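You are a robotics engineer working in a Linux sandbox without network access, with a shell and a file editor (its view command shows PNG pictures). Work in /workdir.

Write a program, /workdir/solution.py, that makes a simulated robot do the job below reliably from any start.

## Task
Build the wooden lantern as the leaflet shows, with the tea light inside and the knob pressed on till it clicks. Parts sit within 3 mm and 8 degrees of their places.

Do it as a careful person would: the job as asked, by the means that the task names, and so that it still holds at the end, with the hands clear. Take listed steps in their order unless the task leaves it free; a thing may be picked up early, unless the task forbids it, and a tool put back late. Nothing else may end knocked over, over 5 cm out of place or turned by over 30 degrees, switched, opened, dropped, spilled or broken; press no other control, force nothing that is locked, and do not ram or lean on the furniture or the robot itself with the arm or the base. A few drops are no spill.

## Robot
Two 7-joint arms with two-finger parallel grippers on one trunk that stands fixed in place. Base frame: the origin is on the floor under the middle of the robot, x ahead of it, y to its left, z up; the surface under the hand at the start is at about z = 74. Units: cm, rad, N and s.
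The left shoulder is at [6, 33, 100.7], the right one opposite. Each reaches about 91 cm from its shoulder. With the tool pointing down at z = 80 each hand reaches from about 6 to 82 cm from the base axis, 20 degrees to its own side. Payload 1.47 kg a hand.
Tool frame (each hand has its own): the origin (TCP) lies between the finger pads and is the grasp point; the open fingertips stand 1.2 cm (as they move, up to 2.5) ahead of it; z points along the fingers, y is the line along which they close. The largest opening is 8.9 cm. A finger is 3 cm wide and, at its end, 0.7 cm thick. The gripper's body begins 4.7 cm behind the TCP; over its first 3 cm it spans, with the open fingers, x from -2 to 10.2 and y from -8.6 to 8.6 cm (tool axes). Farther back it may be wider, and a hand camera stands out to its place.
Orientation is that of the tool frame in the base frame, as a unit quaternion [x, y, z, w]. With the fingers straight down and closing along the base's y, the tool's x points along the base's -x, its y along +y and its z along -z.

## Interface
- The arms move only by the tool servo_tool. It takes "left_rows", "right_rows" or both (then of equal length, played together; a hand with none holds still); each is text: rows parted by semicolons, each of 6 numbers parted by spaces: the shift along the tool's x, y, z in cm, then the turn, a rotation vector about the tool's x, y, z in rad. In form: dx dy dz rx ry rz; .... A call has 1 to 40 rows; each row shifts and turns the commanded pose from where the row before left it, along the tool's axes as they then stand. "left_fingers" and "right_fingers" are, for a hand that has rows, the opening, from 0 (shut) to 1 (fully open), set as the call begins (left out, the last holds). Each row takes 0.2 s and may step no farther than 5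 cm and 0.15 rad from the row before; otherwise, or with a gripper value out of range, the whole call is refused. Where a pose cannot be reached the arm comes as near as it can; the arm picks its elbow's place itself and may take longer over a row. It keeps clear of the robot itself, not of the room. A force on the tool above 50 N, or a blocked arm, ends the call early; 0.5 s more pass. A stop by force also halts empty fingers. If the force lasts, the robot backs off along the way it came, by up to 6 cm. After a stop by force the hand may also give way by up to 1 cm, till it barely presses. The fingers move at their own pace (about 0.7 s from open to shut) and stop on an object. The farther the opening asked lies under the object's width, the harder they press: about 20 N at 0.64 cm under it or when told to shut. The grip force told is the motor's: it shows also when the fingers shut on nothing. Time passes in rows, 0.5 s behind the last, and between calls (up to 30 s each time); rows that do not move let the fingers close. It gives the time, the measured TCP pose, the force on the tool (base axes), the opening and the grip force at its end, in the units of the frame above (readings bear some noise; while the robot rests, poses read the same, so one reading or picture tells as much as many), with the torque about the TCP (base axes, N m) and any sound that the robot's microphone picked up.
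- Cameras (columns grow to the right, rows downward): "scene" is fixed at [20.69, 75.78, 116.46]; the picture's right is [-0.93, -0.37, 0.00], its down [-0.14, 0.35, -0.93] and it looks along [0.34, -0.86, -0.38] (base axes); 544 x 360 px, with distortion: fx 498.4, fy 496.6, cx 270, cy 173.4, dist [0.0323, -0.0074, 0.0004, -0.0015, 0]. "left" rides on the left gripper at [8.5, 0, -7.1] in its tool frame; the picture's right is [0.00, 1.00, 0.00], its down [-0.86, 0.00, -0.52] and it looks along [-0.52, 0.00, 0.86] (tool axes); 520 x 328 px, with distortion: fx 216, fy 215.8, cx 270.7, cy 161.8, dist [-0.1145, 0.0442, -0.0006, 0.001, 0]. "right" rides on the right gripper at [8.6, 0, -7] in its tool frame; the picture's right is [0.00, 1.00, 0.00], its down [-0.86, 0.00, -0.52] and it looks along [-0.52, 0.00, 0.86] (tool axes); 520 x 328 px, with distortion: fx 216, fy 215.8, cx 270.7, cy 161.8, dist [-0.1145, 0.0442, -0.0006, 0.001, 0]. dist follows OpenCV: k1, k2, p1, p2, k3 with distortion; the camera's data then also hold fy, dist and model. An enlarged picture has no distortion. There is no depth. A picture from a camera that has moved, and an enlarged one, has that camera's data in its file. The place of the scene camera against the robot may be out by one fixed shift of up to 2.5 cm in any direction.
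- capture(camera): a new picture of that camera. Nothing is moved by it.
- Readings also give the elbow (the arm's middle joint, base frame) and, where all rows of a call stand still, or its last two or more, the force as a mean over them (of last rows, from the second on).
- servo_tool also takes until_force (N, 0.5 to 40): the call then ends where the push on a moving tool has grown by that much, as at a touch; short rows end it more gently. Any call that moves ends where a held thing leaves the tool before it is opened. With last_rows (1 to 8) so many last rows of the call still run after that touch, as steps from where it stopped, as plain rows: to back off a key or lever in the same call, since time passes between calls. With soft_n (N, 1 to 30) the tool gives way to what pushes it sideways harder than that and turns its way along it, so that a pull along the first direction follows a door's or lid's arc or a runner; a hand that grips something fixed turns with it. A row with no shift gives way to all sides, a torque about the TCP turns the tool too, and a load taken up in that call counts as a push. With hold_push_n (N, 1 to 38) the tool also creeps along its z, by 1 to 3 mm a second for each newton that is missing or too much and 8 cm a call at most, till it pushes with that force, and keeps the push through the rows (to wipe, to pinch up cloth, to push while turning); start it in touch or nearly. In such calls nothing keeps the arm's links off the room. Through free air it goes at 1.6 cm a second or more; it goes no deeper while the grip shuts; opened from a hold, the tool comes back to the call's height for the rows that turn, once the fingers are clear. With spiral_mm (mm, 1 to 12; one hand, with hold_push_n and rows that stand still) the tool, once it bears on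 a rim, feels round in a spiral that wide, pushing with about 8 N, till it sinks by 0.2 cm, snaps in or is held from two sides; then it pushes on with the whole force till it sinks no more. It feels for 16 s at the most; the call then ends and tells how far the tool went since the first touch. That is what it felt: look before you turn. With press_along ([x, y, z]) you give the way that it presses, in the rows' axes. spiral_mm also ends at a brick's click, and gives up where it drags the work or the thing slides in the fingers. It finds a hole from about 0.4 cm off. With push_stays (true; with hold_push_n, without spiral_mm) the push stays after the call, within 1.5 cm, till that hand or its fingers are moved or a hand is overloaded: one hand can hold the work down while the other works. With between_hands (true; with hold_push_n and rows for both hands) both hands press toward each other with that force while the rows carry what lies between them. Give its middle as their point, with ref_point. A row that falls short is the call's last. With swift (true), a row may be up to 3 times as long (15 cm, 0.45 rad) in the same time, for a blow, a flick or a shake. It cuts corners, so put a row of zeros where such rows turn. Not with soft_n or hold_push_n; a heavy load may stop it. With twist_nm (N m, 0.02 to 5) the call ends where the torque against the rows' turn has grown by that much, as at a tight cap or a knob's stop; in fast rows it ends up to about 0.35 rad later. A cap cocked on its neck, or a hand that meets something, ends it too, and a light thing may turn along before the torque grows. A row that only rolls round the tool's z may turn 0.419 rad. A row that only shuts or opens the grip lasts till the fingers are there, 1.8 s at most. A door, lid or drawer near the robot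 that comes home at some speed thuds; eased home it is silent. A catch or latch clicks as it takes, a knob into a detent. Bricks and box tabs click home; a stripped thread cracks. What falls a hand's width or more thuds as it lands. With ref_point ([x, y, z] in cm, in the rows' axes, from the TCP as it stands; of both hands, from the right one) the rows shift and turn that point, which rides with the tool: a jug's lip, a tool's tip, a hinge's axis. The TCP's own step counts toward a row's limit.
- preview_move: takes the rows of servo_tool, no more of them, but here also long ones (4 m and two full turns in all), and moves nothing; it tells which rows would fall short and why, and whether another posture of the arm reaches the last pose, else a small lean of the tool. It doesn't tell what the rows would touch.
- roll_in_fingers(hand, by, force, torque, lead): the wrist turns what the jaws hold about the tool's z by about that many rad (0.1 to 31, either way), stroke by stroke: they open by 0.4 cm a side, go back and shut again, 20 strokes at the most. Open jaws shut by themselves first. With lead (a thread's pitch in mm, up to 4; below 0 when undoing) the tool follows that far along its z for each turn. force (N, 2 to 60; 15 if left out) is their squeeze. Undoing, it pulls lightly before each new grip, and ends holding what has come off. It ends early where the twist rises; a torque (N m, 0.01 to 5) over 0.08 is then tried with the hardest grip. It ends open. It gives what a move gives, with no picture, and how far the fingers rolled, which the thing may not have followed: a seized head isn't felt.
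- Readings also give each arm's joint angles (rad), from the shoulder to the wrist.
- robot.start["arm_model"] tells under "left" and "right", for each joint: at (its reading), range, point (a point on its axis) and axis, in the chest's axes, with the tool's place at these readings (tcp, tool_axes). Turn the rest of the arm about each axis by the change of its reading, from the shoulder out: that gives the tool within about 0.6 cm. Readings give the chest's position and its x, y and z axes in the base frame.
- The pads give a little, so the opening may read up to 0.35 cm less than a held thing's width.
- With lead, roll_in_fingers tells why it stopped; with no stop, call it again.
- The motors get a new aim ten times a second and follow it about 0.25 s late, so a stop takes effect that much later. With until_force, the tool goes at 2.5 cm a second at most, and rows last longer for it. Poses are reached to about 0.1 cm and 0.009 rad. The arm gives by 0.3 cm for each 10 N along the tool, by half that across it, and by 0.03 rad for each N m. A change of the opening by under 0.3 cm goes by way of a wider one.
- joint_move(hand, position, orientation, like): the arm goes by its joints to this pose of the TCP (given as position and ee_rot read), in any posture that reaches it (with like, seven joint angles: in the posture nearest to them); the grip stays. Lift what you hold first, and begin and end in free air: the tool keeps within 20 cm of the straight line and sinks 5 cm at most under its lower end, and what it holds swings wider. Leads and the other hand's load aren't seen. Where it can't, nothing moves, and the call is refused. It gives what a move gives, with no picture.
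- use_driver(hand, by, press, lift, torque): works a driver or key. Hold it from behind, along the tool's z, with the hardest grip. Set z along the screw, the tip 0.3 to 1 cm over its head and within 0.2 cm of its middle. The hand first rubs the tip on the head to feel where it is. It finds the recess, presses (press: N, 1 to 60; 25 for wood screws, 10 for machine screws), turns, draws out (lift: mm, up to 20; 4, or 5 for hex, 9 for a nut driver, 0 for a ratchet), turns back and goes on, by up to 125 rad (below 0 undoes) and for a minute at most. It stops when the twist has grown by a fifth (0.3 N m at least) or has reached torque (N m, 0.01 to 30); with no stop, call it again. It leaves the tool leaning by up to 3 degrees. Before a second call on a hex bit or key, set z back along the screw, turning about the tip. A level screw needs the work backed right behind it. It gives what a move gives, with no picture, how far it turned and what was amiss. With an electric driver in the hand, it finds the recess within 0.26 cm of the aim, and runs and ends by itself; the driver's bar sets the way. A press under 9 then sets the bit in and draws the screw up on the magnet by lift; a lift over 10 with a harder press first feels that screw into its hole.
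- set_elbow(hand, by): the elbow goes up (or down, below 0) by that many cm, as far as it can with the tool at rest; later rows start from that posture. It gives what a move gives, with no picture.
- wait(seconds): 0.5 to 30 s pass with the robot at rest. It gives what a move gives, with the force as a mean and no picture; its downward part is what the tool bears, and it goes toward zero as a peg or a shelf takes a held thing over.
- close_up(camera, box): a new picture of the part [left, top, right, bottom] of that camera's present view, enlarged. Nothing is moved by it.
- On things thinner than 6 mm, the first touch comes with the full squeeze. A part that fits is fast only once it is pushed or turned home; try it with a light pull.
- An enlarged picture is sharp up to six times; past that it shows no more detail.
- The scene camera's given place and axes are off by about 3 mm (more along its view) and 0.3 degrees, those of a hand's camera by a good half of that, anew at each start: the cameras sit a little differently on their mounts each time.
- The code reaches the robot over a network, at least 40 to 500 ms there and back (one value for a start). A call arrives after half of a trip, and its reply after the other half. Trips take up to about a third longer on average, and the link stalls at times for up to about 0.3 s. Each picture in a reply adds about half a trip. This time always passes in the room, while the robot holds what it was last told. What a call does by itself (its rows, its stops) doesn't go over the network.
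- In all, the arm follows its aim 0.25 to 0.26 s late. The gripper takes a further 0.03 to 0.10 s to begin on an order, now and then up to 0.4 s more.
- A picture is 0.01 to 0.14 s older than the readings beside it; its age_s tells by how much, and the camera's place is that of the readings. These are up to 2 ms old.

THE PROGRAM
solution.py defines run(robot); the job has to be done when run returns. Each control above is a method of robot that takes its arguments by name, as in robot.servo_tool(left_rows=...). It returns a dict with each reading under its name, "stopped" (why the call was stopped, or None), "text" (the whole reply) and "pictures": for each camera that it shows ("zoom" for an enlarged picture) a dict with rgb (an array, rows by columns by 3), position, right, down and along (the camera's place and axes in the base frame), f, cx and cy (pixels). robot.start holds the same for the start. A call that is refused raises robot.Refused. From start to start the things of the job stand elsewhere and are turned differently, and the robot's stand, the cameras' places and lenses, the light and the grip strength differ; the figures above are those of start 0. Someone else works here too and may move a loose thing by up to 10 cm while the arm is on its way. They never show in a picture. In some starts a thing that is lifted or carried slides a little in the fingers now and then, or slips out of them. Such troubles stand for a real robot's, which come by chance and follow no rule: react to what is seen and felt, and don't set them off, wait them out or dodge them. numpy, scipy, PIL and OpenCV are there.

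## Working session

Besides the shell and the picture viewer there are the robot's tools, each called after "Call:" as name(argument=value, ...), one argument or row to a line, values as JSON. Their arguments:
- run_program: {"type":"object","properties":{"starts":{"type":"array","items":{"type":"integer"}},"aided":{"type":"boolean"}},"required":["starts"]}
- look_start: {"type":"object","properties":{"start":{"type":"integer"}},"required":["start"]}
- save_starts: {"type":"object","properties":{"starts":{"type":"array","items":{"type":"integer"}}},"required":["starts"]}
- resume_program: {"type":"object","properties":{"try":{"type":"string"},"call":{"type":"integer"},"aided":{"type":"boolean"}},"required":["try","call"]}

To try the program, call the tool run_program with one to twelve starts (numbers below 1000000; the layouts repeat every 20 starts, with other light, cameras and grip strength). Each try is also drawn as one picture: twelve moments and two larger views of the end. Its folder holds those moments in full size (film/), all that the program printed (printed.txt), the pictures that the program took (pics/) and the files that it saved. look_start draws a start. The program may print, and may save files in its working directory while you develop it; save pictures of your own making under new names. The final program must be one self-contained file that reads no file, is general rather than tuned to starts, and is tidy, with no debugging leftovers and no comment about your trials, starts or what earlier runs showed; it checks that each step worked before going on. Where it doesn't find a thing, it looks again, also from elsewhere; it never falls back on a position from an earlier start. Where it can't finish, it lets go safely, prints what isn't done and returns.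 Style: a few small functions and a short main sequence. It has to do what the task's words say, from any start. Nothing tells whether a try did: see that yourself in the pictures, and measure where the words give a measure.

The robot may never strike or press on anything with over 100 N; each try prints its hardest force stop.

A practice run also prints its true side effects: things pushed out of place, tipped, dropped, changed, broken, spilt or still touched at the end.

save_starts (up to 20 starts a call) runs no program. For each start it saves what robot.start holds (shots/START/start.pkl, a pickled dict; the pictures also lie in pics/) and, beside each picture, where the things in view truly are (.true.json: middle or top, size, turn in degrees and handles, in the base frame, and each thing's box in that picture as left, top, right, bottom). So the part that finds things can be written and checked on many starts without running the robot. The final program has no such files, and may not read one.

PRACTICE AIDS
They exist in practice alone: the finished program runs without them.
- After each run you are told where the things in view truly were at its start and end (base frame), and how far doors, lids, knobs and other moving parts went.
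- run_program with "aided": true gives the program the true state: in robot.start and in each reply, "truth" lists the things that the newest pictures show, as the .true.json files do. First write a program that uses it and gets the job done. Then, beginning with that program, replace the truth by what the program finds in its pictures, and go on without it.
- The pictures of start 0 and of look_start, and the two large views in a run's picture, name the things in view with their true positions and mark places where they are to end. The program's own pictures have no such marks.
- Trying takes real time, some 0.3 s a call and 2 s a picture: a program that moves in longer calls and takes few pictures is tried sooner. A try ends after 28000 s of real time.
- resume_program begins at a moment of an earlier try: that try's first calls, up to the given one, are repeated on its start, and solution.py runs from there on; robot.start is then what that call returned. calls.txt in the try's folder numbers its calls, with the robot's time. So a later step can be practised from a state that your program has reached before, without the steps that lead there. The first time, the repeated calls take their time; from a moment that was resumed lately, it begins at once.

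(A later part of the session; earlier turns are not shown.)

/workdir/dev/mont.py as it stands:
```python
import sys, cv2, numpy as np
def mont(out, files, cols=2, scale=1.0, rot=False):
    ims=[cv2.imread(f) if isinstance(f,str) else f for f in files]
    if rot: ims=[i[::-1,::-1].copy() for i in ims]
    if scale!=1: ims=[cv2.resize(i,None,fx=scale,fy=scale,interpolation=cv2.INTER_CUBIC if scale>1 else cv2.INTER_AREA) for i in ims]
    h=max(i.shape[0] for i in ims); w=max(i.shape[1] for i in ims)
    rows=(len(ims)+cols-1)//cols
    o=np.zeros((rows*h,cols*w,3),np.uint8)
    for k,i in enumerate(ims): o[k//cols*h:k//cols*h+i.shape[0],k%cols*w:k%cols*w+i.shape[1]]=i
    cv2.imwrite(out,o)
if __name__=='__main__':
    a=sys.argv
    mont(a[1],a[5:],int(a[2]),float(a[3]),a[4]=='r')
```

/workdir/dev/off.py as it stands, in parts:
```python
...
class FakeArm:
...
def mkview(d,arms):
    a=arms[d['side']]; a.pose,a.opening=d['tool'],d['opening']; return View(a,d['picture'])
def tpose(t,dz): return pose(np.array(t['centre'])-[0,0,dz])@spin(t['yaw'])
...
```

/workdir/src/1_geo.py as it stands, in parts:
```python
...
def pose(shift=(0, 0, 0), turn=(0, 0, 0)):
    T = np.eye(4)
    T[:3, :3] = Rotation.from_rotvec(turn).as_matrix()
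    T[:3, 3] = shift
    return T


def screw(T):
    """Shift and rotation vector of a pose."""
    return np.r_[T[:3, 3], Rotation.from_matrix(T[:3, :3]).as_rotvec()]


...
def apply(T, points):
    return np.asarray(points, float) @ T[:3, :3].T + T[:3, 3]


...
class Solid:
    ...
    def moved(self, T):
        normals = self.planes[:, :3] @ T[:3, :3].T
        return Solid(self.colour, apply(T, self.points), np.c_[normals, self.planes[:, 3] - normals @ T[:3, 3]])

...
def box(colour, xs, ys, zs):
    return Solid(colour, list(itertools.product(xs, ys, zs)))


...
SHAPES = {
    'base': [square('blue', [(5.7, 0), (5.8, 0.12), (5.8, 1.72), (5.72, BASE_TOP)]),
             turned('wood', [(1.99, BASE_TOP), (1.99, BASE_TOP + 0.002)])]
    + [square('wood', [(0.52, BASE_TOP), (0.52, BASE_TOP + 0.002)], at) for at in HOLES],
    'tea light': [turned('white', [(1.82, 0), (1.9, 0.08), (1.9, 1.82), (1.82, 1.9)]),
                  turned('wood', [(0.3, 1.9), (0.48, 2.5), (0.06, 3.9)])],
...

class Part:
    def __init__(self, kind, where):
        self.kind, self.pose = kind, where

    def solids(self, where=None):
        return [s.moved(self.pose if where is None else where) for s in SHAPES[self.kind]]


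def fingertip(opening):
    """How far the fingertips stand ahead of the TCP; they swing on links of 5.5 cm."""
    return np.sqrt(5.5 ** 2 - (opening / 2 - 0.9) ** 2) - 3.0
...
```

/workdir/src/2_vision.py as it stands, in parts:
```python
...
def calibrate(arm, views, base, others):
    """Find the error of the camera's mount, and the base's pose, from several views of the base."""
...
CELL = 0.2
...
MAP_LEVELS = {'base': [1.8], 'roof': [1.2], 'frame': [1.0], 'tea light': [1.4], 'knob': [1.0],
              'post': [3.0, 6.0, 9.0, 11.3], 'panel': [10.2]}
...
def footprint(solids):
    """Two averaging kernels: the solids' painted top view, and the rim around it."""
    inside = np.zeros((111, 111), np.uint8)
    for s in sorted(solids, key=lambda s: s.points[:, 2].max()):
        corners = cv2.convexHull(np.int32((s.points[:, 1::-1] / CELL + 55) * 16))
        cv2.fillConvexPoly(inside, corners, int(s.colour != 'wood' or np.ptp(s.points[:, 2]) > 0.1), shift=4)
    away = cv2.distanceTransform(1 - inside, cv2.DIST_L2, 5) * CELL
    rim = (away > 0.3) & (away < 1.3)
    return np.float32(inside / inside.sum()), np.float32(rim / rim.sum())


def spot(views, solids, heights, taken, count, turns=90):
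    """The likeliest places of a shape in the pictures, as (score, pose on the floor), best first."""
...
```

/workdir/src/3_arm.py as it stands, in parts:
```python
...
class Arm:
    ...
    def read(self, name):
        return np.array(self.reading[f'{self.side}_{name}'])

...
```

```bash
cd /workdir && cat src/3_arm.py && cat dev/collect.py dev/off.py dev/t4.py
```

```text
# ---------------------------------------------------------------- moving

OPEN = 8.9
CAMERA = pose((8.5, 0, -7.1)) @ spin(-31.2, 1) @ spin(90)


class Arm:
    """One arm with its hand and camera. It keeps track of the commanded pose, its aim."""

    def __init__(self, robot, side):
        self.robot, self.side, self.reading = robot, side, robot.start
        self.sign = 1 if side == 'left' else -1
        self.shoulder = np.add(robot.start['chest position'], robot.start['arm_model'][side]['point'][1])
        self.aim, self.mount_error, self.heard = self.pose, np.eye(4), ''

    def read(self, name):
        return np.array(self.reading[f'{self.side}_{name}'])

    @property
    def pose(self):
        return pose(self.read('position'), Rotation.from_quat(self.read('ee_rot')).as_rotvec())

    @property
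    def opening(self):
        return float(self.read('gripper_width'))

    def stretch(self, T):
        """Distance from shoulder to wrist, and the degrees left to the last joint's end stop."""
        x, y, z = apply(inv(T), self.shoulder) + (0, 0, 24.7)
        return np.hypot(np.hypot(x, y) - 7.6, z), np.degrees(abs(np.arctan2(y, x)))

    def strain(self, T):
        """Cost of a pose: 0 where it is easy, above 10 where the arm can hardly take it."""
        length, play = self.stretch(T)
        return (max(length - 61.5, 0) ** 2 * 2 + max(22 - length, 0) ** 2 / 3 + max(42 - play, 0) ** 2 / 40
                + max(T[2, 2] + 0.62, 0) * 60)

    def within_reach(self, T):
        inward = np.r_[self.shoulder[:2] - T[:2, 3], 0]
        for _ in range(60):
            if self.stretch(T)[0] < 63.8:
                break
            T = pose(0.5 * inward / norm(inward)) @ T
        return T

    def winding(self, T):
        """Yaw of the tool, counted so that turning between two poses never passes the end stop."""
        bearing = np.degrees(np.arctan2(*(T[1::-1, 3] - 24.7 * T[1::-1, 2] - self.shoulder[1::-1])))
        x, y, _ = apply(inv(T), self.shoulder)
        middle = bearing + np.degrees(np.arctan2(y, x)) % 360
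        if T is self.aim:
            middle = bearing + 180 + self.sign * np.degrees(self.read('joint angles')[6])
        return middle + (heading(T)[0] - middle + 180) % 360 - 180

    def play(self, poses, opening=None, **options):
        """Pass through the poses, one row each. Tells whether the move was stopped."""
        for start in range(0, len(poses), 40):
            chain = [self.aim] + poses[start:start + 40]
            rows = [screw(inv(a) @ b) for a, b in zip(chain, chain[1:])]
            options[self.side + '_rows'] = ';'.join(' '.join(f'{v:.5f}' for v in row) for row in rows)
            if opening is not None:
                options[self.side + '_fingers'] = opening / OPEN
            self.reading = self.robot.servo_tool(**options)
            self.heard += str(self.reading.get('sound') or '')
            stopped, self.aim = self.reading['stopped'], chain[-1]
            if stopped:
                line = [a @ pose(k * r[:3], k * r[3:]) for a, r in zip(chain, rows) for k in np.linspace(0, 1, 9)]
                nearest = min(line, key=lambda T: norm(T[:3, 3] - self.pose[:3, 3]))
                self.aim = nearest if "row's line" in stopped else self.pose
                return True
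        return False

    def line(self, goal, step, start=None):
        """Poses on the straight way to the goal."""
        start = self.aim if start is None else start
        way = screw(inv(start) @ goal)
        count = int(max(norm(way[:3]) / step, norm(way[3:]) / 0.13)) + 1
        return [start @ pose(way[:3] * k, way[3:] * k) for k in np.arange(1, count + 1) / count]

    def move(self, goal, step=3.0, opening=None, **options):
        return self.play(self.line(goal, step), opening, **options)

    def grip(self, opening):
        self.play([self.aim], opening)

    def trim(self, share):
        """In free air, draw the believed aim toward the measured pose."""
        off = screw(inv(self.aim) @ self.pose)
        off *= 1 if norm(off[:3]) > 0.4 else share
        self.aim = self.aim @ pose(off[:3], off[3:])

    def travel(self, goal, level, opening=None):
        """Rise to the level, cross over while turning, and come down on the goal."""
        yaws, tilts = (self.winding(self.aim), self.winding(goal)), (heading(self.aim)[1], heading(goal)[1])
        ends = [np.r_[T[:2, 3], max(T[2, 3], level)] for T in (self.aim, goal)]
        count = int(max(norm(ends[1] - ends[0]) / 4, abs(yaws[1] - yaws[0]) / 7, norm(tilts[1] - tilts[0]) / 0.12)) + 1
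        poses = []
        for k in np.linspace(0, 1, count + 1):
            at, yaw, tilt = ((1 - k) * a + k * b for a, b in (ends, yaws, tilts))
            waypoint = self.within_reach(pose(at) @ spin(yaw) @ pose(turn=tilt) @ spin(180, 1))
            poses += self.line(waypoint, 4.5, poses[-1] if poses else None)
        if self.play(poses + self.line(goal, 3.0, poses[-1]), opening):
            raise Trouble(f'the {self.side} arm was stopped on its way: ' + self.reading['stopped'])
        self.trim(0.3)

    def settle(self, goal, point, tolerance):
        """Nudge the tool until a point that rides on it is level with its place at the goal."""
        target = apply(goal, point)
        for attempt in range(10):
            nudge = 0.03 * (attempt > 0) * np.array([np.cos(2.4 * attempt), np.sin(2.4 * attempt), 0])
            self.move(pose(nudge) @ goal, 1.0)
            self.trim(0.3)
            if (abs((apply(self.pose, point) - target) @ spin(heading(goal)[0])[:3, :2]) < tolerance).all():
                return

    def view(self, points=None):
        """A picture; where points are given, one enlarged to just hold them."""
        if points is None:
            return View(self, self.robot.capture(camera=self.side)['pictures'][self.side])
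        whole = View(self, self.robot.start['pictures'][self.side])
        whole.given = self.pose @ CAMERA
        pixels, size = whole.project(points), np.array(whole.rgb.shape[1::-1])
        low, high = np.clip([pixels.min(axis=0) - 10, pixels.max(axis=0) + 10], 0, size)
        half = size / 2 * np.clip(((high - low) / size).max(), 1 / 6, 1)
        middle = np.clip((low + high) / 2, half, size - half)
        frame = [int(v) for v in np.r_[middle - half, middle + half]]
        return View(self, self.robot.close_up(camera=self.side, box=frame)['pictures']['zoom'])


def skin(solids):
    """Points along the solids' edges and across their faces."""
    pairs = np.array([pair for s in solids for pair in itertools.combinations(s.points, 2)])
    points = np.concatenate([np.linspace(a, b, int(norm(b - a) / 0.9) + 2) for a, b in pairs])
    cells = np.round(points / np.where(points[:, 2:] < -4, 1.5, 0.4))
    return points[np.unique(cells, axis=0, return_index=True)[1]]


def clearance(points, obstacles):
    """Least distance from the points to the obstacles, up to 3 cm."""
    low, high = points.min(axis=0) - 3, points.max(axis=0) + 3
    near = [s for s in obstacles if (s.points.max(axis=0) > low).all() and (s.points.min(axis=0) < high).all()]
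    return min([s.distance(points).min() for s in near] + [3.0])


def looking_at(point, distance, yaw, tilt, aside=0):
    """Tool pose whose camera sees the point from that far, tilted from the vertical and turned aside."""
    tool = pointing_down((0, 0, 0), yaw, tilt - 31.2)
    sight = apply(tool @ CAMERA @ spin(aside, 1), (0, 0, distance))
    return pose(np.asarray(point) - sight) @ tool


HAND = skin(gripper(OPEN))


def look(arm, point, distance, obstacles, yaw=None, tilt=20, aside=0):
    """Bring the open hand to a clear, easy pose near the wished one, from which it sees the point."""
    yaw = heading(arm.aim)[0] if yaw is None else yaw
    choices = []
    for turn, lean, back in itertools.product(range(-180, 180, 20), (0, 12, -12, 24, -24), (0, 5, 10)):
        T = looking_at(point, distance + back, yaw + turn, tilt + lean, aside)
        choices.append((abs(turn) / 25 + abs(lean) / 8 + back / 3 + 2 * arm.strain(T), T))
    best, lowest = None, np.inf
    for cost, T in sorted(choices, key=lambda choice: choice[0]):
        if cost < lowest:
            cost += 10 * (3 - clearance(apply(T, HAND), obstacles))
            best, lowest = (T, cost) if cost < lowest else (best, lowest)
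    arm.travel(best, max(s.points[:, 2].max() for s in obstacles if s.colour) + 7, OPEN)


def park(arm):
    arm.travel(pointing_down((30, 42 * arm.sign, 112), 110 * arm.sign), 104)

import pickle, time
def truth(r,name):
    return [t for t in r['truth'] if name in t['name']]
def tpose(t,dz): return pose(np.array(t['centre'])-[0,0,dz])@spin(t['yaw'])
def dump(v): return dict(side=v.arm.side,picture=v.picture,tool=v.tool,opening=v.opening)
def run(robot):
    t0=time.time()
    L,R=Arm(robot,'left'),Arm(robot,'right')
    D={'start':robot.start,'survey':[],'cal':[],'looks':[]}
    log=open('log.txt','w')
    def note(a,tag): print(tag,a.side,a.pose[:3,3].round(1),np.round(a.stretch(a.pose),1),a.read('joint angles').round(2),a.read('elbow').round(0),'off',(a.pose-a.aim)[:3,3].round(2),a.reading['time_s'],round(time.time()-t0),file=log,flush=True)
    T={}
    def seen(r):
        for t in r['truth']:
            if 'size' in t: T[(t['name'],tuple(t['centre']))]=t
    seen(robot.start)
    park(L); note(L,'park')
    for a,pts in ((R,[(55,-38),(42,-10)]),(L,[(56,4),(42,28)])):
        for x,y in pts:
            a.travel(looking_at((x,y,75),42,180,8),104,OPEN); note(a,'survey'); D['survey'].append(dump(a.view()))
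            seen(robot.wait(seconds=0.5))
        park(a); note(a,'park')
    G={'truth':list(T.values())}; D['truth']=G['truth']
    obst=[box('x',(0,120),(-80,80),(60,75))]
    for t in G['truth']:
        c,s=np.array(t['centre']),np.array(t['size'])/2
        if 'leaflet' not in t['name']: obst.append(box('x',(-s[0],s[0]),(-s[1],s[1]),(-s[2],s[2])).moved(tpose(t,0)))
    B=tpose(truth(G,'base')[0],0.9); top=apply(B,(0,0,1.8))
    obst.append(Solid('',[(top[0]+x,y,z) for y in(-70,70) for x,z in((12,74),(26,100.5),(40,74))]))
    base=Part('base',B)
    for a in (L,R):
        for yaw,tilt,aside,d in ((90,40,0,26),(130,5,28,26),(180,40,0,26),(230,5,-28,26),(270,35,0,26),(180,0,0,22)):
            look(a,top,d,obst,yaw*a.sign,tilt,aside); note(a,f'cal {yaw} {tilt} -> {heading(a.pose)[0]:.0f}')
            D['cal'].append(dump(a.view(base.solids()[0].points)))
        for name in (('post','panel') if a is L else ('tea l','frame','roof','knob')):
            for t in truth(G,name)[:1]:
                c,s=np.array(t['centre']),np.array(t['size'])/2+1
                vs=[]
                for yaw,tilt in ((180,12),(90*a.sign,35)):
                    look(a,c+[0,0,3*(a is L)],22,obst,yaw,tilt); note(a,name)
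                    vs.append(dump(a.view(box('x',(-s[0],s[0]),(-s[1],s[1]),(-s[2],s[2])).moved(tpose(t,0)).points)))
                D['looks'].append((t,vs))
        park(a)
    pickle.dump(D,open('data.pkl','wb'))
import sys, pickle, glob, numpy as np, cv2, time
sys.path.insert(0,'/workdir/dev')
from mont import mont
for f in sorted(glob.glob('/workdir/src/[0-9]_*.py')): exec(compile(open(f).read(),f,'exec'))
np.set_printoptions(precision=3,suppress=True,linewidth=170)
class FakeArm:
    def __init__(s,side): s.side=side; s.mount_error=np.eye(4)
def mkview(d,arms):
    a=arms[d['side']]; a.pose,a.opening=d['tool'],d['opening']; return View(a,d['picture'])
def tpose(t,dz): return pose(np.array(t['centre'])-[0,0,dz])@spin(t['yaw'])
def draw(view,solids,others=(),span=0.1,k=1):
    im=np.ascontiguousarray(view.picture['rgb'][:,:,::-1]); im=cv2.resize(im,None,fx=k,fy=k)
    p,n,f,h=find_edges(view,solids,list(others),span); e=view.project(p)
    for a,b,c,m in zip(e,f,h,n):
        ok=c and abs((a-b)@m)<1+view.f/800
        cv2.circle(im,tuple(((a+.5)*k*16-8).astype(int)),16,(0,255,0) if ok else (0,255,255) if c else (0,0,255),-1,cv2.LINE_AA,4)
    return im
from off import *
for d in sys.argv[1:]:
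  D=pickle.load(open(d+'/data.pkl','rb')); arms={s:FakeArm(s) for s in('left','right')}
  B=tpose([t for t in D['truth'] if 'base' in t['name']][0],0.9)
  sv=D['survey'] if len(D['survey'])==4 else [D['survey'][i] for i in(1,3,5,7)]
  vs=[mkview(x,arms) for x in sv]; taken=[]; t0=time.time(); print(d)
  for k,n,turns,rad in(('base',1,90,6),('roof',1,90,6),('frame',1,90,6),('post',4,5,3),('panel',4,180,2),('tea light',1,5,2),('knob',1,5,2)):
    f=spot(vs,SHAPES[k],74.9+np.array(MAP_LEVELS[k]),taken,n+1,turns); out=[]
    for s,T in f:
        t=min([t for t in D['truth'] if k in t['name']],key=lambda t:norm(T[:2,3]-t['centre'][:2]))
        out.append(f"{s:.2f}:{norm(T[:2,3]-t['centre'][:2]):.1f}"+(f"/{(np.degrees(screw(T)[5])-t['yaw']+45)%90-45:.0f}" if turns>5 else ''))
    taken+=[(T[:3,3],rad) for s,T in f[:n]]
    print('  ',k,' '.join(out),end=';')
    if k=='base':
      for side,a in arms.items(): calibrate(a,[mkview(x,arms) for x in D['cal'] if x['side']==side],Part('base',B),[])
  print(round(time.time()-t0,1))
```

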